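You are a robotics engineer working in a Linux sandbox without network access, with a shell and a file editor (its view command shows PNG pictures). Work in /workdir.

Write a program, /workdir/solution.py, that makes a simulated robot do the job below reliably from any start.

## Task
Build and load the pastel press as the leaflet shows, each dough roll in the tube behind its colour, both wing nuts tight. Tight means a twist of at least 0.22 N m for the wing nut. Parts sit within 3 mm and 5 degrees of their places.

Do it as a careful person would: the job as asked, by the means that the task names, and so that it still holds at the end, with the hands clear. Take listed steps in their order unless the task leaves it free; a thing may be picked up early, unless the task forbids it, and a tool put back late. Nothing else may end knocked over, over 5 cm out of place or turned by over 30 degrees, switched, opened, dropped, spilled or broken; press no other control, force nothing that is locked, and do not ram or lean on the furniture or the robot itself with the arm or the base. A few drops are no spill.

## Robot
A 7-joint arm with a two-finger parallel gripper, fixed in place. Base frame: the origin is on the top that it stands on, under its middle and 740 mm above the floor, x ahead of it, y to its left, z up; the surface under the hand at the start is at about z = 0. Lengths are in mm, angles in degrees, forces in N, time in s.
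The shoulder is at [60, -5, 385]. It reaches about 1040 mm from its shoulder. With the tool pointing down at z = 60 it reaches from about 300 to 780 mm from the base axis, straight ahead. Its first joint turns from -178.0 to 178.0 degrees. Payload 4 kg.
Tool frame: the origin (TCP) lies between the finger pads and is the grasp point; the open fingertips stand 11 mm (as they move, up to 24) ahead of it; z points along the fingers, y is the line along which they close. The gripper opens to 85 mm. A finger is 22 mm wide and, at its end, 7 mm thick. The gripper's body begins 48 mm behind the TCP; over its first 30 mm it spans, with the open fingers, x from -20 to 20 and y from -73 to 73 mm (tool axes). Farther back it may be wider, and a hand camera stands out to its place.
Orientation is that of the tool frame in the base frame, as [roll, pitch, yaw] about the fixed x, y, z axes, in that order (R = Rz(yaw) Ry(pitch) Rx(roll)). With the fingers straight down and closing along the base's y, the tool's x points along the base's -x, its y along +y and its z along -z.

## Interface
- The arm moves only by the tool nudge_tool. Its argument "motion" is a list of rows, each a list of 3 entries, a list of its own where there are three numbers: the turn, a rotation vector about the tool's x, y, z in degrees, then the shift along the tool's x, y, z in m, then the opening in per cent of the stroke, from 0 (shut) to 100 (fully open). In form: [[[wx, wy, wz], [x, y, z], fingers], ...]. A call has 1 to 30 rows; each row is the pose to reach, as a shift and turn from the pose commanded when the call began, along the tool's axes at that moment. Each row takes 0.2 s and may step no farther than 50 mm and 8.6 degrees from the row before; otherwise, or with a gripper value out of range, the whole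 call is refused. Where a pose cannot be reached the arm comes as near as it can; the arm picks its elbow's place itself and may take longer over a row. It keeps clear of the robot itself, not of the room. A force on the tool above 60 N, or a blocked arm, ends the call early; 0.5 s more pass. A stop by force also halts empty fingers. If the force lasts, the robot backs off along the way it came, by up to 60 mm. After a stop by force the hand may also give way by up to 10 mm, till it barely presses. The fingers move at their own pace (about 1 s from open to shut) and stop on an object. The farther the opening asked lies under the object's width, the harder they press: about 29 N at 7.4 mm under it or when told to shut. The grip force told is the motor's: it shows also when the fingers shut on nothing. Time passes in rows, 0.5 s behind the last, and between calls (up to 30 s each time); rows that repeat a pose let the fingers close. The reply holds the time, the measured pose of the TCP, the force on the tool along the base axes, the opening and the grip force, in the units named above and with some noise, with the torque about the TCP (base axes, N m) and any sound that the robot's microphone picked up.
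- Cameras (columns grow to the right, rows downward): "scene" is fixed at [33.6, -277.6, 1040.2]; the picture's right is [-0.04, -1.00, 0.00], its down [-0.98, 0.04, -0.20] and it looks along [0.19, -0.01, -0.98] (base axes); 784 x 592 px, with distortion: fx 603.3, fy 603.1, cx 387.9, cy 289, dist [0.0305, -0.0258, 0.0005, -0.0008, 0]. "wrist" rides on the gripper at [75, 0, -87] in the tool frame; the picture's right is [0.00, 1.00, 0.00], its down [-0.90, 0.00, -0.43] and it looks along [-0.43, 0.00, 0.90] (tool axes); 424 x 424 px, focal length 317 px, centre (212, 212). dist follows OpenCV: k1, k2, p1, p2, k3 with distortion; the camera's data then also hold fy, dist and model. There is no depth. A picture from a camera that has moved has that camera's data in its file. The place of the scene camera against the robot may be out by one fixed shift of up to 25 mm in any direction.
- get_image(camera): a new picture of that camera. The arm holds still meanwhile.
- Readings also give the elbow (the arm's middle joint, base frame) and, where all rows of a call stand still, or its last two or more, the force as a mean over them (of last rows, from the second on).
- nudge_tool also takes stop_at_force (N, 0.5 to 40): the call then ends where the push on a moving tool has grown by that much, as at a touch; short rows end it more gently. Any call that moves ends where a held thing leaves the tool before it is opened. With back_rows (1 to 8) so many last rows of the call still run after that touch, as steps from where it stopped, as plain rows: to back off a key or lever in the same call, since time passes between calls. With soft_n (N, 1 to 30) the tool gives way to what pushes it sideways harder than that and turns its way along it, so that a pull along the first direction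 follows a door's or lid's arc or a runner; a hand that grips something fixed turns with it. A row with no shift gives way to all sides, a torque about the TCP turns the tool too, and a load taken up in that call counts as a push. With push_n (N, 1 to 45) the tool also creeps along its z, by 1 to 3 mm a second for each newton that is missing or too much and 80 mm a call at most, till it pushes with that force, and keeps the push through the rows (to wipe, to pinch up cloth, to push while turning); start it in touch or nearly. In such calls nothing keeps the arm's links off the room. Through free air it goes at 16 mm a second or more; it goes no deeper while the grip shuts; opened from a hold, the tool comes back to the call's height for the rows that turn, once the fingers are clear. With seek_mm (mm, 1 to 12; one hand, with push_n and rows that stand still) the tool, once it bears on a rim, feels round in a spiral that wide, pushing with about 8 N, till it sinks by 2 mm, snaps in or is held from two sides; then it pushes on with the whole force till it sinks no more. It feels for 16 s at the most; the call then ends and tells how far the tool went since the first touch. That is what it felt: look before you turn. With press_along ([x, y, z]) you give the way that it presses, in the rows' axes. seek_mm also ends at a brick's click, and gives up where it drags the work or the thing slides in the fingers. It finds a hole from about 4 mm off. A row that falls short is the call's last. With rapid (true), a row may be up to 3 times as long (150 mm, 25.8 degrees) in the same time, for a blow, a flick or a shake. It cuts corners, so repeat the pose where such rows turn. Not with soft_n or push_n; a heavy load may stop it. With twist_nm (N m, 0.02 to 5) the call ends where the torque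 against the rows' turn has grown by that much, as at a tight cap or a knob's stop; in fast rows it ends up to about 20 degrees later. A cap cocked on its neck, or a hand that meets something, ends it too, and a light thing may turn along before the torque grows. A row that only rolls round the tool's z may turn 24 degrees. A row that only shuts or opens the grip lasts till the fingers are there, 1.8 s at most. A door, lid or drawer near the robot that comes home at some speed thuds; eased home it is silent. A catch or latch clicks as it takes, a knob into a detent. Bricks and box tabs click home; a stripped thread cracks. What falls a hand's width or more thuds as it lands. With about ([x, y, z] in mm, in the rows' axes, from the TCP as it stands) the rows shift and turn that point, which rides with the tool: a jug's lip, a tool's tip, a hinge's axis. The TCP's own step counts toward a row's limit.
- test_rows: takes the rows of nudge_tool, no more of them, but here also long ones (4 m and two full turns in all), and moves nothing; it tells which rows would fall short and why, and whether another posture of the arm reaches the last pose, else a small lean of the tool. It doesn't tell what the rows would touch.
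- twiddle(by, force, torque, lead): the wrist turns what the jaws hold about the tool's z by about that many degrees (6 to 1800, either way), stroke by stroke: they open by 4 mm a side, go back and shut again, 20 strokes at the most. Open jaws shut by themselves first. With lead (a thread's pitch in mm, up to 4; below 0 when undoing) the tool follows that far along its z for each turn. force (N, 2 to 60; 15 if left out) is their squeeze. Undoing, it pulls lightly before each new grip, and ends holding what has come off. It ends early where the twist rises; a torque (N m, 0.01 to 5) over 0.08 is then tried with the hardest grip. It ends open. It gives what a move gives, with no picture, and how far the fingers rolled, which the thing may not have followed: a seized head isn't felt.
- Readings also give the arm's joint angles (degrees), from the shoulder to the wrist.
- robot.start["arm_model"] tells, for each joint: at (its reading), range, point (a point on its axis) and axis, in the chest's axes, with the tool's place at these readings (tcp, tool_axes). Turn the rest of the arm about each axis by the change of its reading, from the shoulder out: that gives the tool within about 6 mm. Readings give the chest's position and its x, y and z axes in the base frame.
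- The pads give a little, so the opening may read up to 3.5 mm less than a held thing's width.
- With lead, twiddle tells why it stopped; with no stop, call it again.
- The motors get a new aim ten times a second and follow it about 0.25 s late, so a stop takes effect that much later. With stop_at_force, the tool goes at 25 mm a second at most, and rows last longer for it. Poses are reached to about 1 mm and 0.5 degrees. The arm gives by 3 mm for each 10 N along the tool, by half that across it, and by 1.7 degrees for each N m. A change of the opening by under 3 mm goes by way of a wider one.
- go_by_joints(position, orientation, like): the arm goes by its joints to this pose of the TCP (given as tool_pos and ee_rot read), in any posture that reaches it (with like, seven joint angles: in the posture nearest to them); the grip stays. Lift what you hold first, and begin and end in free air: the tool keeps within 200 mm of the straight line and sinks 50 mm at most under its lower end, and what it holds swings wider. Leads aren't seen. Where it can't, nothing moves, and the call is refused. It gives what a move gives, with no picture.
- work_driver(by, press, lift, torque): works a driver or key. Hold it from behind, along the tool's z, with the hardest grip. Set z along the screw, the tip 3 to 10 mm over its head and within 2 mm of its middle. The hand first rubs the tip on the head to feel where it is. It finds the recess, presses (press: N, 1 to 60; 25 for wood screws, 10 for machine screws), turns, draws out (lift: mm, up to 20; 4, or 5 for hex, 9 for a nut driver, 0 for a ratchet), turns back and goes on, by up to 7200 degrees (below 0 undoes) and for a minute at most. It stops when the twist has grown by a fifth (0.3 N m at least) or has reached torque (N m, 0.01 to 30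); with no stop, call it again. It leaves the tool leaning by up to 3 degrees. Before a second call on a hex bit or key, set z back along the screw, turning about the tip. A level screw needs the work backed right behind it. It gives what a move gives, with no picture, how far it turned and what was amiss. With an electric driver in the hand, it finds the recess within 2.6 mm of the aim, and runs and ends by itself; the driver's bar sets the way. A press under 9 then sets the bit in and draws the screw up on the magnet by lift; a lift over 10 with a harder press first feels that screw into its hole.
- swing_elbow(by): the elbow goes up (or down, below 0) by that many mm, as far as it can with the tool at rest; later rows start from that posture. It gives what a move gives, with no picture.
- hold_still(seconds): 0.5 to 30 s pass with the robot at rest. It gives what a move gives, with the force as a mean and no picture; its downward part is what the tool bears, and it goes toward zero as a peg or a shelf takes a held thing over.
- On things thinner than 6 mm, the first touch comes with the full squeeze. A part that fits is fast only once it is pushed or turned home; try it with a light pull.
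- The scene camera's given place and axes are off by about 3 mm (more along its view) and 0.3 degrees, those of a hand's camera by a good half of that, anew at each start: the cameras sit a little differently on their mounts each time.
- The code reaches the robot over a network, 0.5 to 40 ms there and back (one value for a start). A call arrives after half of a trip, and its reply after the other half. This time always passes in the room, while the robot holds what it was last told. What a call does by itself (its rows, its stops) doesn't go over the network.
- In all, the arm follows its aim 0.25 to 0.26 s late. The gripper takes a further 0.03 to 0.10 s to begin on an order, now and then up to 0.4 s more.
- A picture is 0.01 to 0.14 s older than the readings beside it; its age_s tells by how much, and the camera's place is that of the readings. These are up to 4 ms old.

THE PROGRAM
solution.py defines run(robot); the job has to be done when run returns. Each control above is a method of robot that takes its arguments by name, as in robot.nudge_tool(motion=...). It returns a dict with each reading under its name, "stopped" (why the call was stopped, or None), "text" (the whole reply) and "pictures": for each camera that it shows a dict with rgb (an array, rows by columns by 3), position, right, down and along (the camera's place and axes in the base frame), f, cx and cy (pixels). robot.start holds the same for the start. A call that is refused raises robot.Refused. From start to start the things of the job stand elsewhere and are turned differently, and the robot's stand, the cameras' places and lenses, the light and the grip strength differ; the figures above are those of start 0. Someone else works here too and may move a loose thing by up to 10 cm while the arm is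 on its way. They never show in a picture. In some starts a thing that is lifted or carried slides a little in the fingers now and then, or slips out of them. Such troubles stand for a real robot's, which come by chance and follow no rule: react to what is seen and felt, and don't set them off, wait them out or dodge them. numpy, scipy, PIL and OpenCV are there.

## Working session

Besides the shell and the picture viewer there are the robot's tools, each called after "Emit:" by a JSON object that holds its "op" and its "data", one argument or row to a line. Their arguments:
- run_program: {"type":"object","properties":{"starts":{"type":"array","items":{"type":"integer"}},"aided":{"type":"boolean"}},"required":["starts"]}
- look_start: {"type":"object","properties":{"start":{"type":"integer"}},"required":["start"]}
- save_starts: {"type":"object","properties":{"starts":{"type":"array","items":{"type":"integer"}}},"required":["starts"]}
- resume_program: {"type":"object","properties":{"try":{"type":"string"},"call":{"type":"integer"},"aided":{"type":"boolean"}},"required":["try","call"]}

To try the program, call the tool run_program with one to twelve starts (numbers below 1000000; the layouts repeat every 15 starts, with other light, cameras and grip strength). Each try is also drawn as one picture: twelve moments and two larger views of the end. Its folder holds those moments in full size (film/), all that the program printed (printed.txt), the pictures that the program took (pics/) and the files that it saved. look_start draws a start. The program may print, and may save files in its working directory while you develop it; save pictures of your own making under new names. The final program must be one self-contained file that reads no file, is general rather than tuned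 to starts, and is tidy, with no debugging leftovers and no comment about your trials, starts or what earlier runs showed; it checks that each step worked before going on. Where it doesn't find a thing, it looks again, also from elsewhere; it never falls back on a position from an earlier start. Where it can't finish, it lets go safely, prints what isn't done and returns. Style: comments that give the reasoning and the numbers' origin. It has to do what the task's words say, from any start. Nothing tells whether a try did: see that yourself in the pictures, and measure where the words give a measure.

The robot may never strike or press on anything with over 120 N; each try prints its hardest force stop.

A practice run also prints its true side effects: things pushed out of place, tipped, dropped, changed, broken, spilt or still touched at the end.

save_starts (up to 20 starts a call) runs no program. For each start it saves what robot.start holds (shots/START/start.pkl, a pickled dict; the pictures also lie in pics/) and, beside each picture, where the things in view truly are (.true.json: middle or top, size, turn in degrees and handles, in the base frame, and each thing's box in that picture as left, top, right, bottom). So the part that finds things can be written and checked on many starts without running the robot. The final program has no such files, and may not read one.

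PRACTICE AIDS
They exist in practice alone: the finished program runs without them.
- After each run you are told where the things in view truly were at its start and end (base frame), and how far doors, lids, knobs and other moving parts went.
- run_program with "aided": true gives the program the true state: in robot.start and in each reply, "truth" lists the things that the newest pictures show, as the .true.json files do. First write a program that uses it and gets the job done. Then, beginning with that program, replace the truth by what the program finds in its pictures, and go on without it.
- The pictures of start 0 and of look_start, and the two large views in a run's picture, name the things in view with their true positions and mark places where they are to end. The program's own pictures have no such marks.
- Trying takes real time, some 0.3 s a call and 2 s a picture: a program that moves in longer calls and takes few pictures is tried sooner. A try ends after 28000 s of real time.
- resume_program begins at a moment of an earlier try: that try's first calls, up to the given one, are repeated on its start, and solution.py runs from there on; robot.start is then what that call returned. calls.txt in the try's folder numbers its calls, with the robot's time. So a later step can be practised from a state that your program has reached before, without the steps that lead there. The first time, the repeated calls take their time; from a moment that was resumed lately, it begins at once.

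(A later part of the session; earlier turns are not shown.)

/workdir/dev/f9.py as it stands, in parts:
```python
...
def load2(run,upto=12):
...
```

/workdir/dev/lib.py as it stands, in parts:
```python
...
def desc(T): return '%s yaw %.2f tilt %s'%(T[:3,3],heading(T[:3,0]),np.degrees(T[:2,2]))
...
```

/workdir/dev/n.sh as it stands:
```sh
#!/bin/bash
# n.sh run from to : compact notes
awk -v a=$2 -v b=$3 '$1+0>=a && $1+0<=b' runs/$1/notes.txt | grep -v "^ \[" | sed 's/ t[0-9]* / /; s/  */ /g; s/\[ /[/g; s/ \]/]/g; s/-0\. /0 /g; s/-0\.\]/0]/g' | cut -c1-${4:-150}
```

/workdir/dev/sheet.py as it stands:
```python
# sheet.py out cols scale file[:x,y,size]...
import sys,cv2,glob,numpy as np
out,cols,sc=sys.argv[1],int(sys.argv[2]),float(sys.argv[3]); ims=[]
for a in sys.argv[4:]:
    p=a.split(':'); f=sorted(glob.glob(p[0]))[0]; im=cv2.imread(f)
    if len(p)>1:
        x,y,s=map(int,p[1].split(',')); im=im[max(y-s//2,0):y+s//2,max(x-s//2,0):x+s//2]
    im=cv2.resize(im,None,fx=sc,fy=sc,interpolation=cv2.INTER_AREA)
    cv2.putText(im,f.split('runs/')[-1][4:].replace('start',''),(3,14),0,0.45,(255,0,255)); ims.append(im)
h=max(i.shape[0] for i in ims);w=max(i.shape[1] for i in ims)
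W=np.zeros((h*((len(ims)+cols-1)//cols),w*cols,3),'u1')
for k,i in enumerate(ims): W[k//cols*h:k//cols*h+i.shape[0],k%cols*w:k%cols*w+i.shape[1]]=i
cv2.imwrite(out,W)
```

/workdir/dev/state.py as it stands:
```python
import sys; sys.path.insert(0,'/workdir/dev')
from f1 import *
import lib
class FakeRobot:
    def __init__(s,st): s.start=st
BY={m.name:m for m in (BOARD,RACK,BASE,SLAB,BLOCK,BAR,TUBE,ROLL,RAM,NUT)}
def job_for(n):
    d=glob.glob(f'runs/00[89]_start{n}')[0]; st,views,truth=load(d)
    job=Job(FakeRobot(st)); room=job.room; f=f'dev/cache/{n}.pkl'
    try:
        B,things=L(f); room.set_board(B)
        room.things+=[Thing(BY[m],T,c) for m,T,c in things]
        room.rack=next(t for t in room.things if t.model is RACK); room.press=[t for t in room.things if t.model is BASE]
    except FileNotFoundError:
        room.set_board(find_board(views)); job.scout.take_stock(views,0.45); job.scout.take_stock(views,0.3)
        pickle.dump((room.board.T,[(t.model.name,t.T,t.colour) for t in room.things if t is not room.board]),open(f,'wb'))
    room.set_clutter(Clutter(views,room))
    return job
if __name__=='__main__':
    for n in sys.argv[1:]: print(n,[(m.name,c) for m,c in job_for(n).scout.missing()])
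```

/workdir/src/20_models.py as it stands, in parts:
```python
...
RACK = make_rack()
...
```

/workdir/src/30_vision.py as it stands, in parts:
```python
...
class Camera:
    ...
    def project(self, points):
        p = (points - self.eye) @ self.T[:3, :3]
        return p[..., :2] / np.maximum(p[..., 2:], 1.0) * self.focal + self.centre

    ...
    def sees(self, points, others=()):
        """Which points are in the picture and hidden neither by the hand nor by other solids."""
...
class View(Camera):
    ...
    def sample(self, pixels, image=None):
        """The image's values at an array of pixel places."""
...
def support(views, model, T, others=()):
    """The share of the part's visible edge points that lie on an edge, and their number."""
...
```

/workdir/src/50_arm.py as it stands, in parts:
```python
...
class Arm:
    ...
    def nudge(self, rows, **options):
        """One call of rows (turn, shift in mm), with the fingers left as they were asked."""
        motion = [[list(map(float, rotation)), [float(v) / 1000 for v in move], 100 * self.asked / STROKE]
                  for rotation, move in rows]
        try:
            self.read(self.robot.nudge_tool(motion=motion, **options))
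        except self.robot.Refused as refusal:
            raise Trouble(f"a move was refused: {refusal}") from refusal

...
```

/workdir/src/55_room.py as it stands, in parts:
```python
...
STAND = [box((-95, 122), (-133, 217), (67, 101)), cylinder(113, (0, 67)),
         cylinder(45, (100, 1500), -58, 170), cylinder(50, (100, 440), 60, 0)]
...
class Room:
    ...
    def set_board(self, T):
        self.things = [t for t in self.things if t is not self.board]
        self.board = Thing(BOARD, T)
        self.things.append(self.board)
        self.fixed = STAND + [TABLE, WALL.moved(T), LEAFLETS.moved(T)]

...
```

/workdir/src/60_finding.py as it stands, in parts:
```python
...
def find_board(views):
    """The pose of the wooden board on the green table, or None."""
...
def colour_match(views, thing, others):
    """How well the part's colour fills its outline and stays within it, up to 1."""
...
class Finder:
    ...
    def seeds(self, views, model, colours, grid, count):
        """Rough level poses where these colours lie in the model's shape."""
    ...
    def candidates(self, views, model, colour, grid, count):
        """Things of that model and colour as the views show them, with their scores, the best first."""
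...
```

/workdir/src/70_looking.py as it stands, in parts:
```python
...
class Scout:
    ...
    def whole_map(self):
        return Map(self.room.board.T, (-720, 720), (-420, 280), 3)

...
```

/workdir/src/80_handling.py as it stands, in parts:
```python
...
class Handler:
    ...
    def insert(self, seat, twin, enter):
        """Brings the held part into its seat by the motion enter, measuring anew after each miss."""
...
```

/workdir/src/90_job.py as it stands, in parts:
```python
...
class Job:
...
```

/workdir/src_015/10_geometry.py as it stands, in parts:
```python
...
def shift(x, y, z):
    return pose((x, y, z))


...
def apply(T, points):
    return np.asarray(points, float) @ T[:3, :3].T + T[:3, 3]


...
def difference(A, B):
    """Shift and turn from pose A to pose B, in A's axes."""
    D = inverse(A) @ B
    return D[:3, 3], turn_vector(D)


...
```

```bash
cd /workdir && grep -h "stroke\|snug" runs/016_start31/notes.txt | tail -12 | sed 's/  */ /g' | cut -c1-150;  grep -h "stroke\|snug" runs/016_start42/notes.txt | tail -8 | sed 's/  */ /g' | cut -c1-150; grep "found bar" runs/016_start43/notes.txt; grep -h "dragged\|cramped" -A1 runs/016_start{30,42,44}/notes.txt | sed 's/  */ /g' | cut -c1-190
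```

```text
612 t1248 stroke 167.60 47.50 47.50 [1.93 1.73 0.03] 0.03 [ -6.8 -76.5] [ 0. 0.8 -0.8] None
624 t1272 stroke 83.50 47.60 47.60 [1.24 2.35 0.48] 0.00 [-59.7 -38.7] [-0.9 0.4 -0.2] None
628 t1282 stroke 84.00 47.60 47.60 [-0.56 0.29 -0.34] -0.03 [ -37.7 -103.2] [-0.2 -0.7 -0.2] None
642 t1312 stroke 83.60 47.60 47.60 [ 3.53 -1.11 0.22] 0.00 [-21.7 5.5] [ 0.1 -0.3 -0.3] None
646 t1322 stroke 83.70 47.60 47.60 [0.28 0.33 0.17] 0.01 [ 2.6 -56.4] [ 0.5 0.8 -0.2] None
660 t1350 stroke 83.70 47.70 47.70 [ 0.72 0.27 -0.08] -0.04 [-14.7 18.7] [-0.5 0.2 -0.3] None
664 t1361 stroke 84.00 47.80 47.80 [1.41 2.64 0.1 ] 0.04 [ 7.6 -35.2] [ 0.1 -0.2 -0.4] None
676 t1385 stroke 83.80 47.60 47.60 [ 3.8 0.73 -0.24] 0.01 [-27.7 13. ] [ 0. -0.2 -0.4] None
680 t1396 stroke 84.10 47.70 47.70 [ 2.04 1.97 -0.15] 0.07 [ -4.8 -51.2] [ 0.7 1.5 -0.6] None
692 t1418 stroke 51.30 47.50 47.50 [0.6 0. 0.5] -0.06 [ 6.4 -88.5] [ 0.1 0.2 -0.2] stopped in row 18: the torque grew by th
704 t1442 stroke 42.70 47.70 47.70 [-0.6 -0.1 0.2] -0.08 [ 6.3 -83.5] [-0.2 0. -0.2] stopped in row 15: the torque grew by th
708 t1448 snug [33, 42]
678 t1483 stroke 84.04 47.40 47.40 [-1.49 -5.29 4.35] 0.04 [ 19.8 -32. ] [-0.4 -0.4 -0.3] None
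683 t1496 stroke 83.64 47.60 47.60 [ 2.09 -1.56 0.08] 0.00 [-8.5 23.8] [ 1.1 -0.6 -0.4] None
695 t1518 stroke 83.95 47.60 47.60 [ 5.37 -0.4 -2.93] 0.05 [ 11.2 -51.2] [-0.5 -1.5 -0.8] None
700 t1532 stroke 83.76 47.70 47.70 [-1.9 0.98 3.47] 0.02 [-31.1 -1.8] [-0.8 -0.1 -0.2] None
712 t1556 stroke 84.24 47.70 47.70 [-0.21 -1.62 0.06] -0.04 [ -1.6 -48.2] [-0.5 -1.1 0. ] None
717 t1570 stroke 70.26 47.60 47.60 [-0.8 -0.8 1.1] -0.07 [-38.1 4.6] [-1.1 -0.4 -0.5] stopped in row 25: the torque grew by th
729 t1592 stroke 50.01 47.70 47.70 [-0.5 1. -0.1] -0.10 [-28.8 -49.2] [ 0.3 -0.4 -0.2] stopped in row 19: the torque grew by th
733 t1597 snug [98, 202]
13 t20 found bar 0.87 [342.07 -68.01   4.25] yaw -76.81 tilt [-2.06 -0.43]
19 t61 cramped [-10.05 -11.73 -10.33 -5.98 -0.1 6.24] (92.0, array([ 8.68, -49.24, 0. ]))
20 t76 straighten [-85.5 55.6 -62.5 98.7 35.2 86.8 62.7]
--
28 t100 dragged 92.00 [ 8.68 -49.24 0. ] 9.50 9.50 [ 9.2 -46.2 -0.8] [-1.64 7.31 0.24] [-0.05 0. 0.05] None
32 t109 straighten [ 8.9 22.9 78.1 133.9 -12.2 37. -42.1]
--
47 t155 cramped [-11.15 -5.23 3.18 13.65 -9.12 30.43] (-92.0, array([ 25. , -43.3, 0. ]))
50 t164 press 0.70 [-0.23 0.12 -0.28] T[0.4 0.5 0.1] t3
53 t174 dragged -92.00 [ 25. -43.3 0. ] 9.60 9.60 [ 24. -40.6 -0.6] [-0.1 6.2 0.08] [ 0.24 0.04 -0.16] None
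55 t178 straighten [ 13.4 48.1 34.5 125.4 12.1 33.9 44.8]
--
23 t79 cramped [-28.38 -13.73 1.95 18.44 -36.07 39.88] (-92.0, array([46.98, 17.1 , 0. ]))
24 t94 straighten [ 24.1 25.4 -50.6 130.5 36.2 55.9 74.8]
--
32 t118 dragged -92.00 [46.98 17.1 0. ] 9.70 8.90 [42.5 12.2 0.2] [-11.43 -11.31 2.12] [-0.14 0.07 0.16] None
34 t122 straighten [ 0.4 56.3 41.4 119.1 -50.9 73.7 20.9]
--
55 t182 cramped [ -4.23 8.48 22.57 37.79 -10.96 41.2 ] (-92.0, array([30., 0., 0.]))
58 t191 press 0.84 [-0.02 0.08 0.05] T[-0.2 0. 0.5] t3
61 t200 dragged -92.00 [30. 0. 0.] 9.60 9.60 [26.7 -1.7 0.1] [-6.91 -6.15 -0.75] [-0.07 0.05 0.18] None
69 t215 measure press 0.87 [334.41 125.08 5.35] yaw 75.00 tilt [ 0.09 -2.52] [-0.87 0.91 0.34 -0.21 -0.11 0.48]
--
20 t71 cramped [-18.58 -12. -2.89 8.26 -17.95 24.86] (-92.0, array([ 46.98, -17.1 , 0. ]))
21 t86 straighten [-19.3 29.7 -61.4 133.4 43.6 58.1 71.3]
--
29 t111 dragged -92.00 [ 46.98 -17.1 0. ] 10.30 9.60 [ 39.4 -14.9 -0.3] [-7.88 1.13 5.77] [0. 0.69 0.1 ] None
31 t115 straighten [-40. 55.6 42.8 117.7 -56.4 75.8 15. ]
```

```bash
cd /workdir && ls runs/016_start36/pics | head -30 | tr '\n' ' '; python3 dev/sheet.py v/a.png 3 1 $(ls runs/016_start36/pics/*wrist.png | head -7 | tail -6)
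```

```text
000_scene.json 000_scene.png 000_wrist.json 000_wrist.png 004_wrist.json 004_wrist.png 006_wrist.json 006_wrist.png 009_wrist.json 009_wrist.png 013_wrist.json 013_wrist.png 015_wrist.json 015_wrist.png 017_wrist.json 017_wrist.png 020_wrist.json 020_wrist.png 024_wrist.json 024_wrist.png 031_wrist.json 031_wrist.png 034_wrist.json 034_wrist.png 036_wrist.json 036_wrist.png 038_wrist.json 038_wrist.png 041_wrist.json 041_wrist.png 
```

View /workdir/v/a.png

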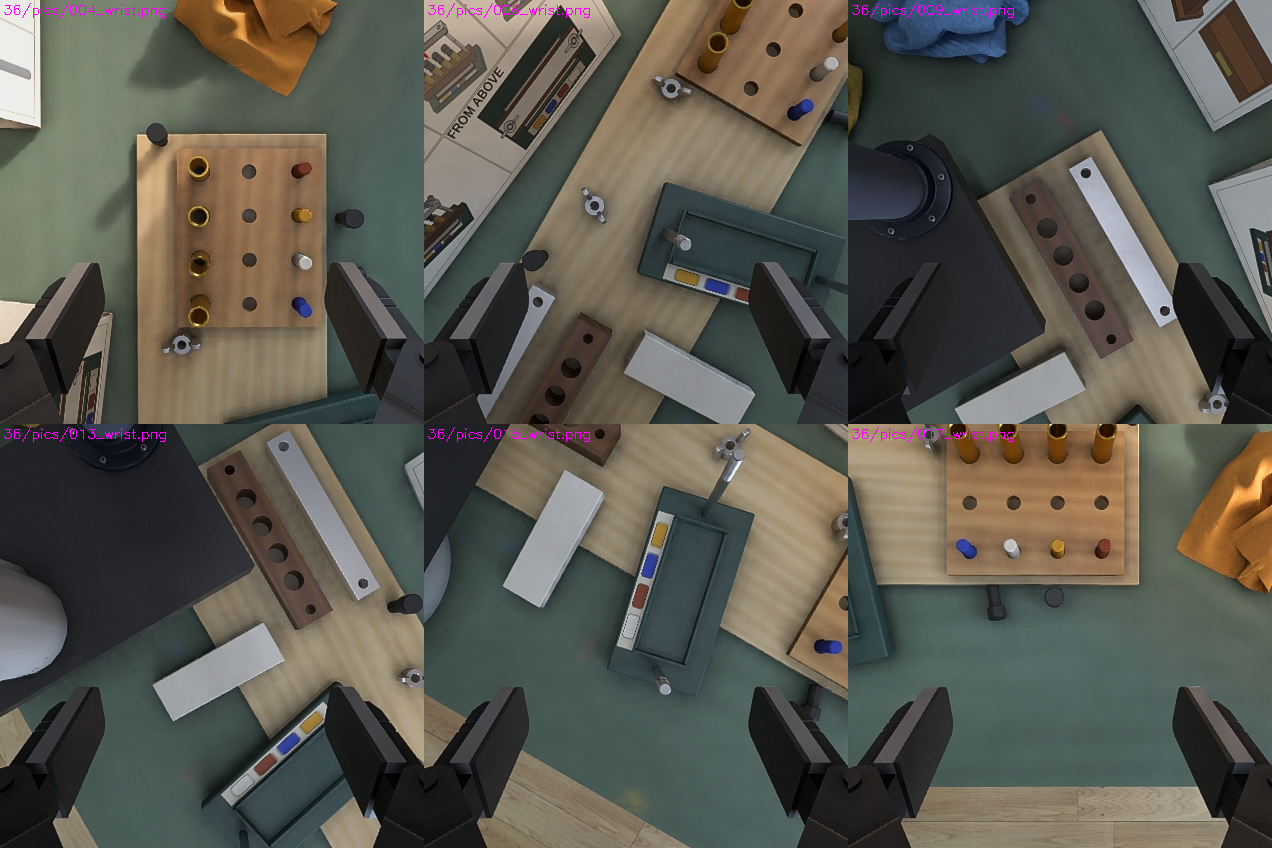

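```bash
cd /workdir && cat > dev/f10.py <<'E'
import sys; sys.path.insert(0,'/workdir/dev')
from f9 import *
st,views,truth,cast=load2(sys.argv[1],14); print(cast,len(views))
job=Job(FakeRobot(st)); room=job.room; room.set_board(find_board(views))
R=room.board.T@shift(255,-20,8)
for v in views:
    for nm,P in (('rack',apply(R,[(x,y,10) for x in (-52,0,52) for y in (-30,30)])),('board',apply(room.board.T,[(x,y,8) for x in (-150,-50,50,120,370) for y in (-90,90)])),('table',apply(room.board.T,[(x,y,0) for x in (-250,-150,150,250) for y in (-140,140)]))):
        s=v.sees(P)
        if s.any(): print(nm,np.median(v.sample(v.project(P[s]),v.tone),0),end=' ')
    print()
f=job.scout.finder
for T in f.seeds(views,RACK,('rack',),job.scout.whole_map(),4): print(desc(T))
for s,t in f.candidates(views,RACK,None,job.scout.whole_map(),4): print(round(s,2),desc(t.T),support(views,RACK,t.T,STAND),colour_match(views,t,STAND))
E
python3 dev/f10.py 016_start36
```

```text
[ 0.   -0.03  0.06] 6
rack [ 4.75  0.29 -0.36] board [ 4.76  0.17 -0.27] table [ 4.41 -0.07 -0.21] 
rack [ 4.78  0.25 -0.32] board [ 4.85  0.12 -0.22] table [ 4.37 -0.13 -0.16] 
table [ 4.18 -0.08 -0.03] 
board [ 5.04  0.03 -0.08] table [ 4.5  -0.08 -0.08] 
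board [ 4.94  0.06 -0.13] table [ 4.53 -0.17 -0.09] 
rack [ 4.81  0.31 -0.4 ] board [ 4.9   0.12 -0.24] table [ 4.56 -0.17 -0.09] 
[913.01 233.45   0.  ] yaw 89.86 tilt [0. 0.]
[565.03 240.3    0.  ] yaw -0.14 tilt [0. 0.]
[556.31 357.32   0.  ] yaw 179.86 tilt [0. 0.]
[799.01 233.73   0.  ] yaw -90.14 tilt [0. 0.]
0.16 [570.59 241.15   8.71] yaw 0.06 tilt [-0.   -0.01] (np.float64(0.20713005375912935), 1070) 0.6282881
0.05 [790.96 230.67  21.68] yaw -91.82 tilt [5.1  9.83] (np.float64(0.16457173759413957), 664) 0.10644874
0.04 [558.36 352.66  17.34] yaw 179.37 tilt [-1.33 -2.03] (np.float64(0.05588339624686154), 609) 0.5178753
0.02 [912.57 232.32  -0.04] yaw 85.03 tilt [-0. -0.] (np.float64(0.1707746032925957), 117) 0.012000214
```

```bash
cd /workdir && python3 - <<'E'
import sys; sys.path.insert(0,'dev')
from state import *
print(np.array([np.r_[difference(j.room.board.T,j.room.rack.T)][[0,1,2,5]] for j in map(job_for,range(15,30))]).round(1).T)
E
t(){ grep -n "TROUBLE" runs/016_start$1/notes.txt | grep -v "no good grip is to be had on the tube" | cut -d: -f1 | head -${3:-9} | while read n; do sed -n "$((n-$2)),${n}p" runs/016_start$1/notes.txt | grep -v "^ \[" | sed 's/ t[0-9]* / /; s/  */ /g; s/\[ /[/g; s/ \]/]/g; s/-0\. /0 /g' | cut -c1-170; echo; done; }; for s in 33 35; do echo "== $s"; t $s 5 2; done; for s in 30 39 37; do echo "== $s"; t $s 4 2; done; echo == 43; t 43 3 1
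```

```text
[[254.9 254.7 254.9 254.6 254.5 255.  255.  254.9 252.7 254.6 255.1 254.6 255.3 256.1 255.4]
 [-19.8 -19.8 -20.2 -20.  -19.7 -19.6 -20.  -19.4 -19.9 -20.  -19.8 -19.8 -19.7 -19.2 -19.3]
 [  7.9  10.4   9.2   8.8   9.7   7.6   8.7   7.2  10.6   8.4   6.8   8.2   8.    3.1   6.7]
 [ -0.    0.1  -0.1   0.   -0.   -0.    0.   -0.    0.2  -0.1   0.1  -0.1  -0.1   0.1   0. ]]
== 33
307 hover white roll 0.51 [-0.4 -0.91 0.82 0. 0.01 0.01] T[0.2 0.3 0.1] t0
311 closed 14.20 [0.1 -0.18 0.06] [-0.97 -0.34 0.4 0.1 0.1 -0.2]
312 gripped 0.43 0.46 [-0.2 -0.11 0 0 0. -0.] T[-0.7 0.3 0.3] t1
313 lifted 14.20 [-0.17 -0.08 0.02] [-0.02 -0.03 0.01]
315 in hand 0.22 0.22 [0 0.1 -0.52 -0.03 -0.01 0.] T[-0.8 0.5 1.1] t0
315 TROUBLE the white roll doesn't lie right in the fingers 

== 35
355 hover white roll 0.43 [-0.37 0.09 -0.01 0.01 0 -0.01] T[-0.1 -0.1 0.1] t0
359 closed 14.30 [0.07 -0.02 -0.03] [0.15 -0.2 -0.34 0.2 0.1 0.11]
360 gripped 0.54 0.54 [0.42 0.24 0. 0.01 0 -0.] T[0.1 -0.1 0.2] t0
361 lifted 14.30 [0.42 0.16 -0.07] [0. -0.01 0.02]
363 in hand 0.24 0.24 [-0.01 -0.01 -0.64 -0.03 -0.01 0.] T[-0.9 0 0.7] t2
363 TROUBLE the white roll doesn't lie right in the fingers 

495 check ram 0.63 [-1.41 -1.02 0.07 0. 0 0.01] T[-0.6 -0.6 -0.3] t2
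495 -- ram 122.99 False [[0.87 0. 0.5]
498 hover ram 0.65 [1.09 0.57 0.71 0.01 0.02 -0.05] T[-0.1 -0.7 0.7] t180
502 closed 20.10 [-0.19 0.1 -0.1] [-0.04 0.32 0.23 0.17 0.28 -0.16]
504 TROUBLE the fingers didn't close right on the ram 

== 30
81 lifted 51.30 [-0.23 0.03 -1.45] [-0.13 -0.01 -0.05]
81 straighten [-59.1 52.1 -14.9 141. 11.9 12.6 122.9]
86 in hand 0.73 0.83 [2.26 0.55 0.1 -0.66 -9.83 1.03] T[0.6 1.2 -10.9] t12
88 set down [3.06 -0.58 -4.86 -0.17 -0.02 0.08] [-1.1 -0.8 -0.3]
90 TROUBLE the arm can't get there 

834 closed 30.00 [0.16 -0.14 0.54] [-0.69 -0.36 -0.71 0.1 0.14 -0.14]
835 gripped 0.83 0.83 [-0.64 0.04 0.7 0. -0.01 0.08] T[0.5 0.6 0.2] t0
836 lifted 30.00 [-0.19 0.17 -2.43] [0.06 -0.01 0.02]
836 straighten [7.8 43.9 6.1 139.8 51.7 -5.6 35.]
838 TROUBLE the bar slipped out of the fingers 

== 39
316 holder [-0.09 0.14 0 0. 0. 0.03]
319 blocked 20.43 [-1.2 0.4 -0.2]
320 seek -0.97 None [1.82 0.81 0.02 0.62 0.23 0.26]
320 down -0.97 False [-1.35 -0.41 6.59] [1.81 0.8]
322 TROUBLE the arm can't get there 

345 -- tube 13.28 True [[0. 0. -1.]
348 hover tube 0.32 [-1.61 0.17 0.46 0. -0.01 -0.71] T[0.4 0 -22.1] t0
350 confirm tube 0.24 T[-0.4 0.3 -22.1] t0
350 TROUBLE the tube isn't where it was 

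== 37
22 straighten [22.5 47.2 -65.4 107. 49.3 78.9 67.2]
27 hover slab 0.88 [0.48 -0.09 -0.22 -0.07 -0.01 -0.01] T[-0.5 -0.2 0.2] t0
31 closed 42.20 [0.07 0.1 0.12] [0.2 0.04 -0.57 0 -0.06 0.06]
33 TROUBLE the fingers didn't close right on the slab 

1187 fine 20.30 0.09 46.20 [0.17 -0.27 0.15]
1188 fine 21.20 0.02 46.20 [-0.27 -0.25 2.28]
1189 fine 22.20 -0.03 45.80 [0.55 -0.13 0.41]
1190 fine 23.50 -0.01 45.30 [-0.11 -0.18 0.14]
1193 TROUBLE the wing nuts don't get tight 

== 43
79 -- block 55.60 True [[0.14 0. -0.99]
82 hover block 0.50 [0.08 0.33 0.59 0.11 -0.04 -0.05] T[0.7 -1. -0.4] t0
84 TROUBLE the hand met something on its way to the block 
```

```bash
cd /workdir && lg(){ awk -v a=$2 -v b=$3 '$1+0>=a && $1+0<=b' runs/016_start$1/log.txt | sed 's/| ee_rot[^|]*//; s/| contact_force[^|]*//; s/| finger_force[^|]*//; s/| wrist_torque[^|]*//; s/nudge_tool//' | cut -c1-${4:-420}; }; lg 30 88 90; echo; lg 39 320 322; echo; lg 43 83 84; grep "found slab\|gone" runs/016_start37/notes.txt; grep "TROUBLE\|-- ram\|closed" runs/016_start35/notes.txt | awk '$1>494 && $1<700' | cut -c1-80
```

```text
88  {'stop_at_force': 2.5, 'rows': 17, 'last': [[0.0, 0.0, -0.0], [-7.58, 2.59, 11.8], 49.4]} => t: 267.2 | tool_pos: [-2.5, -380.6, 34.1] | grip_width: 50.2 | joint angles: [-97.3, 68.6, 28.0, 142.9, -136.4, 73.8, 158.9] | stopped in row 4: the force on the tool changed by as much as was asked; the commanded pose now lies on the row's line, as far along as the tool got
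89  {'rows': 2, 'last': [[0.0, 0.0, 0.0], [0.0, 0.0, 0.0], 69.6]} => t: 268.8 | tool_pos: [-2.0, -381.4, 33.9] | mean force: [-0.03, 0.0, 0.03] | grip_width: 59.7 | joint angles: [-97.1, 68.6, 27.9, 142.8, -136.5, 73.6, 158.7]
90  {'rows': 6, 'last': [[0.0, -0.0, -0.0], [-0.0, 0.0, -45.0], 69.6]} => t: 270.0 | tool_pos: [-7.0, -367.6, 54.0] | grip_width: 59.7 | joint angles: [-114.5, 61.3, 9.9, 145.0, -141.1, 60.5, 175.4] | out of reach, approached as far as the arm can: row 3 (row 3: joint 4, 7 at its end (1 is at the shoulder); short by 9.0 mm and 0.0 degrees)

320  {'push_n': 8, 'seek_mm': 3, 'press_along': [np.float64(-0.007992945580688585), np.float64(-0.007620110617736244), np.float64(0.9999390215083708)], 'rows': 3, 'last': [[0.0, 0.0, 0.0], [0.0, 0.0, 0.0], 16.5]} => t: 648.8 | tool_pos: [219.7, 434.1, 101.1] | mean force: [-1.35, -0.41, 6.59] | grip_width: 21.2 | joint angles: [60.5, 46.5, -14.0, 103.7, 19.8, 31.6, -27.6] | the tool went since the first touch: [1.3, 
321  {'rows': 2, 'last': [[0.0, 0.0, 0.0], [0.0, 0.0, 0.0], 35.5]} => t: 650.4 | tool_pos: [219.5, 433.9, 101.0] | mean force: [-0.13, 0.01, 0.05] | grip_width: 29.5 | joint angles: [60.5, 46.5, -14.0, 103.7, 19.8, 31.6, -27.7]
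322  {'rows': 6, 'last': [[-0.0, -0.1, 0.0], [0.08, -0.0, -45.0], 35.5]} => t: 652.1 | tool_pos: [224.1, 429.7, 143.4] | mean force: [-0.04, 0.03, 0.08] | grip_width: 29.5 | joint angles: [59.1, 41.8, -15.8, 102.6, 18.5, 38.1, -25.6]

83  {'rows': 4, 'last': [[-0.1, -0.0, 0.1], [0.76, 1.23, 20.34], 68.2]} => t: 207.2 | tool_pos: [255.6, -126.6, 80.9] | mean force: [-0.17, -0.21, -0.08] | grip_width: 58.6 | joint angles: [-48.9, 42.0, -10.4, 141.8, 25.4, 2.1, -74.0]
84  {'stop_at_force': 5, 'rows': 11, 'last': [[-0.0, -0.0, 0.0], [0.2, -0.22, 41.06], 68.2]} => t: 209.7 | tool_pos: [254.9, -123.3, 44.0] | grip_width: 58.0 | joint angles: [-43.7, 49.6, -4.1, 142.0, 24.7, -6.8, -72.8] | stopped in row 10: the force on the tool changed by as much as was asked; the commanded pose now lies on the row's line, as far along as the tool got
14 t22 found slab 0.88 [312.62  74.57   1.41] yaw 160.86 tilt [ 0.01 -0.  ]
58 t156 gone slab
58 t156 found slab 0.79 [246.89  88.61   0.04] yaw 160.79 tilt [0.03 0.03]
495 t1034 -- ram 122.99 False [[  0.87   0.     0.5 ]
502 t1051 closed 20.10 [-0.19  0.1  -0.1 ] [-0.04  0.32  0.23  0.17  0.28 -0.16]
504 t1054 TROUBLE the fingers didn't close right on the ram 
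526 t1086 -- ram 123.37 False [[  0.87   0.     0.5 ]
536 t1115 closed 20.30 [0.04 0.08 0.34] [-0.76 -0.82  0.56  0.03 -0.02  0.1 ]
538 t1118 TROUBLE the fingers didn't close right on the ram 
559 t1148 -- ram 123.16 False [[  0.87   0.     0.5 ]
567 t1175 closed 18.60 [-0.22 -0.02  0.88] [ 0.42  0.15 -0.56 -0.25 -0.01  0.09]
569 t1178 TROUBLE the fingers didn't close right on the ram 
595 t1224 -- ram 123.17 False [[  0.87   0.     0.5 ]
603 t1252 closed 15.20 [-0.25 -0.43  0.36] [-0.66  0.29 -0.59  0.17 -0.02 -0.04]
612 t1272 -- ram 67.74 False [[  0.79   0.    -0.62]
615 t1281 -- ram 67.34 False [[  0.79   0.    -0.62]
624 t1298 closed 21.70 [-0.11 -0.17  0.35] [ 0.09 -0.47 -0.25 -0.12 -0.1   0.04]
634 t1319 -- ram 14.78 True [[ 0.    0.   -1.  ]
641 t1334 closed 21.70 [ 0.26  0.06 -0.13] [-0.14  0.44 -0.71 -0.1  -0.09 -0.01]
661 t1372 closed 30.00 [-0.17  0.08  0.35] [ 0.79  0.05 -0.38  0.13 -0.22 -0.38]
686 t1424 closed 22.00 [-0.01  0.25  0.09] [ 0.25 -0.36  0.08 -0.2  -0.1  -0.11]
```

```bash
cd /workdir && grep -n "TROUBLE\|found\|gone\|missing\|thud" runs/016_start44/notes.txt | awk -F'[: ]' '$2>300' | sed 's/  */ /g' | cut -c1-150; grep -l thud runs/016_start*/log.txt; grep -h thud runs/016_start*/log.txt | cut -c1-30;  ls runs/016_start33/s031*
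```

```text
317:487 t997 TROUBLE the ram slipped out of the fingers 
323:528 t1059 missing ['ram'] []
324:528 t1059 TROUBLE no ram is to be found 
334:576 t1151 missing ['ram'] []
335:576 t1151 TROUBLE no ram is to be found 
340:600 t1192 found ram 0.65 [ 514.63 -198.35 18.69] yaw -45.01 tilt [-0. -0.01]
341:600 t1192 missing [] []
371:651 t1293 TROUBLE the wing nut slipped out of the fingers 
377:690 t1358 found wing nut 0.65 [526.27 -93.29 8.28] yaw 45.80 tilt [ 0.01 -0.01]
378:690 t1358 missing [] []
445:802 t1583 TROUBLE the wing nut slipped out of the fingers 
449:830 t1627 found wing nut 0.66 [542.41 -76.49 8.54] yaw 47.29 tilt [-0. -0.]
450:830 t1627 missing [] []
795:1423 t2540 TROUBLE the wing nuts don't get tight 
797:1443 t2571 missing [] []
runs/016_start30/log.txt
runs/016_start44/log.txt
838 go_by_joints {'position': 
487 nudge_tool {'rows': 29, 'l
runs/016_start33/s0312_hand.jpg
runs/016_start33/s0315_hand.jpg
runs/016_start33/s0317_hand.jpg
```

```bash
cd /workdir && lg(){ awk -v a=$2 -v b=$3 '$1+0>=a && $1+0<=b' runs/016_start$1/log.txt | sed 's/| contact_force[^|]*//; s/| finger_force[^|]*//; s/| wrist_torque[^|]*//; s/nudge_tool//; s/| joint angles[^|]*//' | cut -c1-${4:-330}; }; dev/n.sh 016_start44 636 652; lg 44 647 652;  dev/n.sh 016_start44 786 803; lg 44 799 802; echo; lg 39 320 323 600
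```

```text
638 down -0.86 False [-0.7 -0.5 -1.8] [0.45 0.01]
642 press 0.47 [-0.21 0.12 -0.03] T[0.1 -0.6 -0.1] t1
642 check bar 0.87 [0.81 0.13 -0.08 0 0. -0.03] T[0.4 -0.6 -0.5] t1
642 -- wing nut 50.46 False [[0. 0. -1.]
645 hover wing nut 0.51 [0.07 0.28 -0.37 0 0 1.98] T?
649 closed 48.00 [-0.05 -0.14 0.21] [-0.69 0.31 -1.4 0.1 -0.2 -0.09]
650 gripped 0.69 0.69 [0.11 -0.4 0 0.03 0. -0.01] T?
651 TROUBLE the wing nut slipped out of the fingers 
647  {'stop_at_force': 5, 'rows': 11, 'last': [[-0.0, -0.1, 0.1], [0.11, 0.32, 41.0], 72.9]} => t: 1286.8 | tool_pos: [528.2, -92.0, 45.6] | ee_rot: [-179.9, 0.2, 139.3] | mean force: [-0.02, 0.22, 0.03] | grip_width: 62.1 
648  {'stop_at_force': 5, 'rows': 5, 'last': [[-0.0, 0.1, 0.0], [0.04, -0.59, 4.2], 72.9]} => t: 1288.4 | tool_pos: [527.8, -93.2, 42.3] | ee_rot: [-179.9, 0.2, 139.3] | mean force: [-0.3, 0.05, -0.03] | grip_width: 62.1 
649  {'rows': 2, 'last': [[0.0, 0.0, 0.0], [0.0, 0.0, 0.0], 47.1]} => t: 1290.4 | tool_pos: [527.9, -93.3, 42.5] | ee_rot: [-179.9, 0.2, 139.3] | mean force: [-0.05, -0.14, 0.21] | grip_width: 48.0 
650 get_image {'camera': 'wrist'} => taken
651  {'stop_at_force': 25, 'rows': 8, 'last': [[-0.0, 0.0, 0.0], [-0.06, -0.02, -28.0], 47.1]} => t: 1292.6 | tool_pos: [527.8, -93.8, 69.9] | ee_rot: [179.9, -0.2, 139.3] | mean force: [0.12, -0.21, -0.34] | grip_width: 40.5 | stopped in row 8: the held thing left the tool; the commanded pose is now the measured one
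652  {'rows': 6, 'last': [[0.0, 0.0, -0.0], [0.0, 0.0, -45.0], 47.1]} => t: 1294.3 | tool_pos: [527.6, -93.8, 115.6] | ee_rot: [179.9, -0.2, 139.3] | mean force: [-0.06, 0.13, -0.22] | grip_width: 40.5 
787 -- wing nut 48.03 False [[0. 0. -1.]
788 straighten [-85.8 35.5 -72.8 132.6 48.5 46.5 -57.7]
792 hover wing nut 0.52 [0.77 -0.29 -0.21 -0.01 0 -2.93] T?
792 -- wing nut 47.46 False [[0. 0. -1.]
795 hover wing nut 0.53 [-0.31 0.17 -0.02 0 0. 0.33] T?
799 closed 47.70 [0.27 -0.16 0.28] [0.25 -0.15 -0.4 -0.1 0.1 0.01]
800 gripped 0.63 0.63 [-0.08 -0.53 0 0.05 -0.01 0.02] T?
801 lifted 47.70 [-0.1 -0.16 -0.39] [0.01 0.05 0.01]
802 TROUBLE the wing nut slipped out of the fingers 
799  {'rows': 2, 'last': [[0.0, 0.0, 0.0], [0.0, 0.0, 0.0], 47.1]} => t: 1579.0 | tool_pos: [527.0, -93.2, 41.5] | ee_rot: [179.9, -0.1, -46.8] | mean force: [0.27, -0.16, 0.28] | grip_width: 47.7 
800 get_image {'camera': 'wrist'} => taken
801  {'stop_at_force': 25, 'rows': 8, 'last': [[-0.0, -0.0, 0.0], [0.01, -0.05, -28.0], 47.1]} => t: 1581.2 | tool_pos: [527.5, -93.0, 68.3] | ee_rot: [179.9, -0.1, -46.8] | mean force: [-0.1, -0.16, -0.39] | grip_width: 47.7 
802  {'rows': 29, 'last': [[-0.1, -0.0, 83.4], [69.39, 263.16, 7.25], 47.1]} => t: 1583.4 | tool_pos: [526.3, -96.0, 207.2] | ee_rot: [179.7, -0.3, -47.2] | grip_width: 40.8 | stopped in row 9: the held thing left the tool; the commanded pose is now the measured one

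320  {'push_n': 8, 'seek_mm': 3, 'press_along': [np.float64(-0.007992945580688585), np.float64(-0.007620110617736244), np.float64(0.9999390215083708)], 'rows': 3, 'last': [[0.0, 0.0, 0.0], [0.0, 0.0, 0.0], 16.5]} => t: 648.8 | tool_pos: [219.7, 434.1, 101.1] | ee_rot: [-180.0, -0.7, 59.6] | mean force: [-1.35, -0.41, 6.59] | grip_width: 21.2 | the tool went since the first touch: [1.3, 1.0, -0.7]
321  {'rows': 2, 'last': [[0.0, 0.0, 0.0], [0.0, 0.0, 0.0], 35.5]} => t: 650.4 | tool_pos: [219.5, 433.9, 101.0] | ee_rot: [-180.0, -0.6, 59.6] | mean force: [-0.13, 0.01, 0.05] | grip_width: 29.5 
322  {'rows': 6, 'last': [[-0.0, -0.1, 0.0], [0.08, -0.0, -45.0], 35.5]} => t: 652.1 | tool_pos: [224.1, 429.7, 143.4] | ee_rot: [179.2, -0.2, 60.1] | mean force: [-0.04, 0.03, 0.08] | grip_width: 29.5 
323  {'rows': 6, 'last': [[0.0, -0.0, 0.0], [0.0, 0.0, -45.0], 35.5]} => t: 653.8 | tool_pos: [222.0, 430.5, 188.5] | ee_rot: [179.2, -0.2, 60.1] | mean force: [-0.07, -0.08, 0.07] | grip_width: 29.5 
```

```bash
cd /workdir && python3 dev/sheet.py v/a.png 3 0.5 runs/016_start33/s0312_hand.jpg runs/016_start33/s0315_hand.jpg runs/016_start35/s0363_hand.jpg
```

```text
(no output)
```

View /workdir/v/a.png

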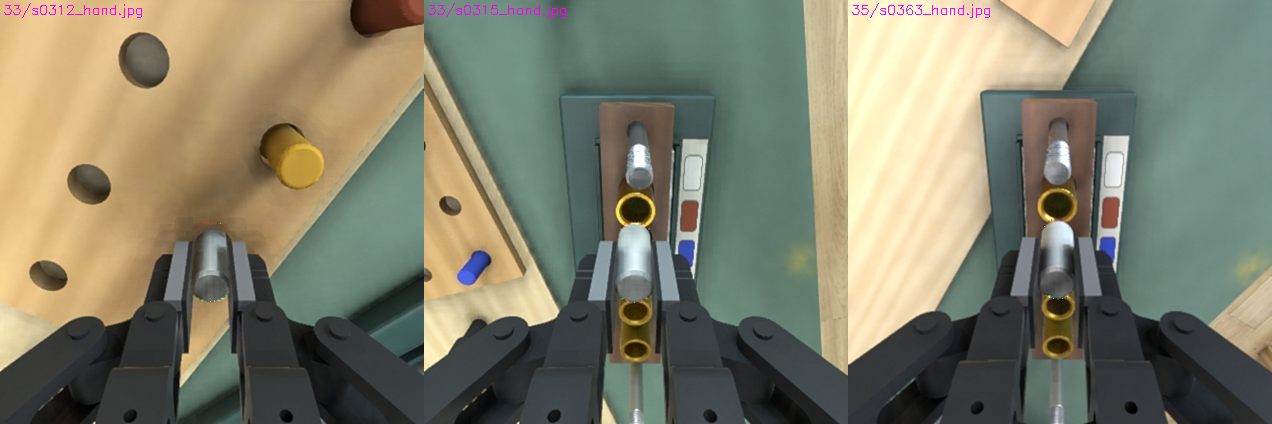

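```bash
cd /workdir && python3 dev/sheet.py v/a.png 3 1 runs/016_start44/s0645_hover.jpg:424,440,420 runs/016_start44/s0650_hand.jpg:424,500,420 runs/016_start44/s0800_hand.jpg:424,500,420; grep -- "-- wing\|closed" runs/016_start44/notes.txt | tail -8 | cut -c1-80
```

```text
787 t1558 -- wing nut 48.03 False [[ 0.    0.   -1.  ]
792 t1569 -- wing nut 47.46 False [[ 0.    0.   -1.  ]
799 t1579 closed 47.70 [ 0.27 -0.16  0.28] [ 0.25 -0.15 -0.4  -0.1   0.1   0.01]
830 t1627 -- wing nut 48.06 False [[ 0.    0.   -1.  ]
833 t1639 -- wing nut 48.89 False [[ 0.    0.   -1.  ]
840 t1649 closed 47.50 [ 0.04 -0.18  0.25] [-0.43  0.23  0.15 -0.1  -0.2  -0.2 ]
849 t1672 -- wing nut 18.26 True [[ 0.    0.   -1.  ]
858 t1691 closed 22.00 [0.01 0.02 0.13] [ 0.44  0.83 -0.15  0.4   0.1   0.11]
```

View /workdir/v/a.png

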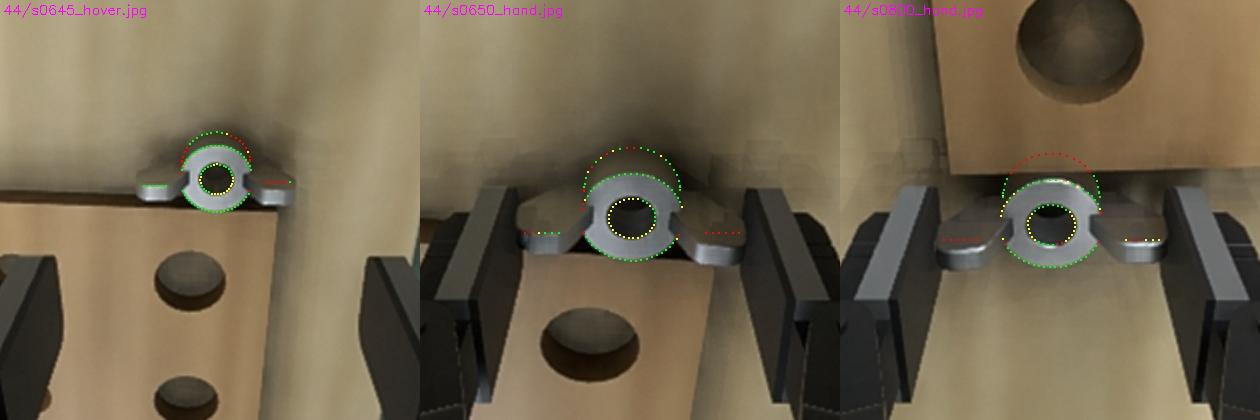

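```bash
cd /workdir && cat > dev/h1.py <<'E'
import sys,re,glob; import numpy as np
from scipy.spatial.transform import Rotation as R
out={}
for f in sorted(glob.glob('runs/01[56]_*/log.txt')):
    L=[l for l in open(f) if 'tool_pos' in l]
    P=lambda l,k:np.array(eval(re.search(k+r': (\[[^\]]*\])',l).group(1)))
    for a,b,c in zip(L,L[1:],L[2:]):
        m=re.search(r"'last': (\[\[.*?\], [\d.]+\])",c)
        if not m: continue
        m=eval(m.group(1))
        if abs(m[1][2]+45)<0.3 and "'rows': 2," in b and 'stopped' not in c and 'reach' not in c:
            d=R.from_euler('xyz',P(b,'ee_rot'),degrees=True).inv().apply(P(c,'tool_pos')-P(b,'tool_pos'))-m[1]
            k='seek' if 'seek' in a else 'stop' if 'stopped' in a else 'plain'
            out.setdefault(k,[]).append((np.linalg.norm(d).round(1),f[5:16],c.split()[0],d.round(1)))
for k,v in out.items():
    v.sort(key=lambda x:-x[0]); print(k,len(v),'median',v[len(v)//2][0]); [print('  ',*x) for x in v[:6]]
E
python3 dev/h1.py; grep -h "TROUBLE" runs/016_start*/notes.txt | wc -l;  grep -h " blocked\| seek" runs/016_start*/notes.txt | awk '{print $3,$4}' | tr '\n' ' '; echo; grep -h "pulled" runs/016_start*/notes.txt | awk '{print $4,$5}' | tr '\n' ' '
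```

```text
stop 242 median 1.0
   2.8 016_start43 1416 [-1.2 -1.6 -2. ]
   2.7 015_start1/ 450 [-2.6 -0.4 -0.8]
   2.5 015_start5/ 120 [-2.5  0.4  0.2]
   2.4 016_start42 90 [ 2.4 -0.1  0. ]
   2.4 016_start42 146 [-2.4  0.1 -0. ]
   2.2 016_start43 1444 [-0.   1.9 -1.1]
plain 107 median 0.9
   2.4 015_start6/ 247 [-2.3 -0.1  0.8]
   2.3 016_start39 497 [-1.9  1.   0.8]
   2.1 016_start42 373 [-0.3 -1.9 -0.8]
   2.0 015_start8/ 339 [-0.7 -0.2 -1.9]
   2.0 016_start43 861 [-0.2 -0.7 -1.9]
   1.7 015_start2/ 281 [-1.3  0.8 -0.6]
seek 16 median 3.3
   6.7 016_start39 322 [-0.9  6.1  2.6]
   5.3 015_start5/ 169 [-0.3 -3.1  4.3]
   5.2 015_start8/ 123 [-1.   0.2  5.1]
   4.8 016_start35 493 [1.3 1.  4.5]
   4.5 015_start11 174 [ 1.1 -2.6  3.5]
   4.5 015_start8/ 198 [0.4 3.1 3.3]
71
blocked 21.39 seek -0.48 blocked 20.26 seek -0.64 blocked 20.90 seek -8.50 blocked 104.40 seek 24.85 blocked 13.42 seek -1.74 blocked 20.43 seek -0.97 blocked 13.81 seek -1.09 blocked 15.22 seek -1.08 blocked 20.66 seek -0.76 blocked 21.83 seek 19.84 blocked 27.63 seek -0.49 blocked 102.84 seek 22.62 blocked 20.41 seek -0.88 
True -1.58 True -3.76 True -2.06 True -4.15 True -1.17 True -1.03 True -0.99 True -1.94 True -0.77 True -2.36 True -1.31 True -1.06 True -1.21 True -0.84 True -1.38 True -1.27 True -1.44 True -0.63 True -1.01 True -1.19 
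```

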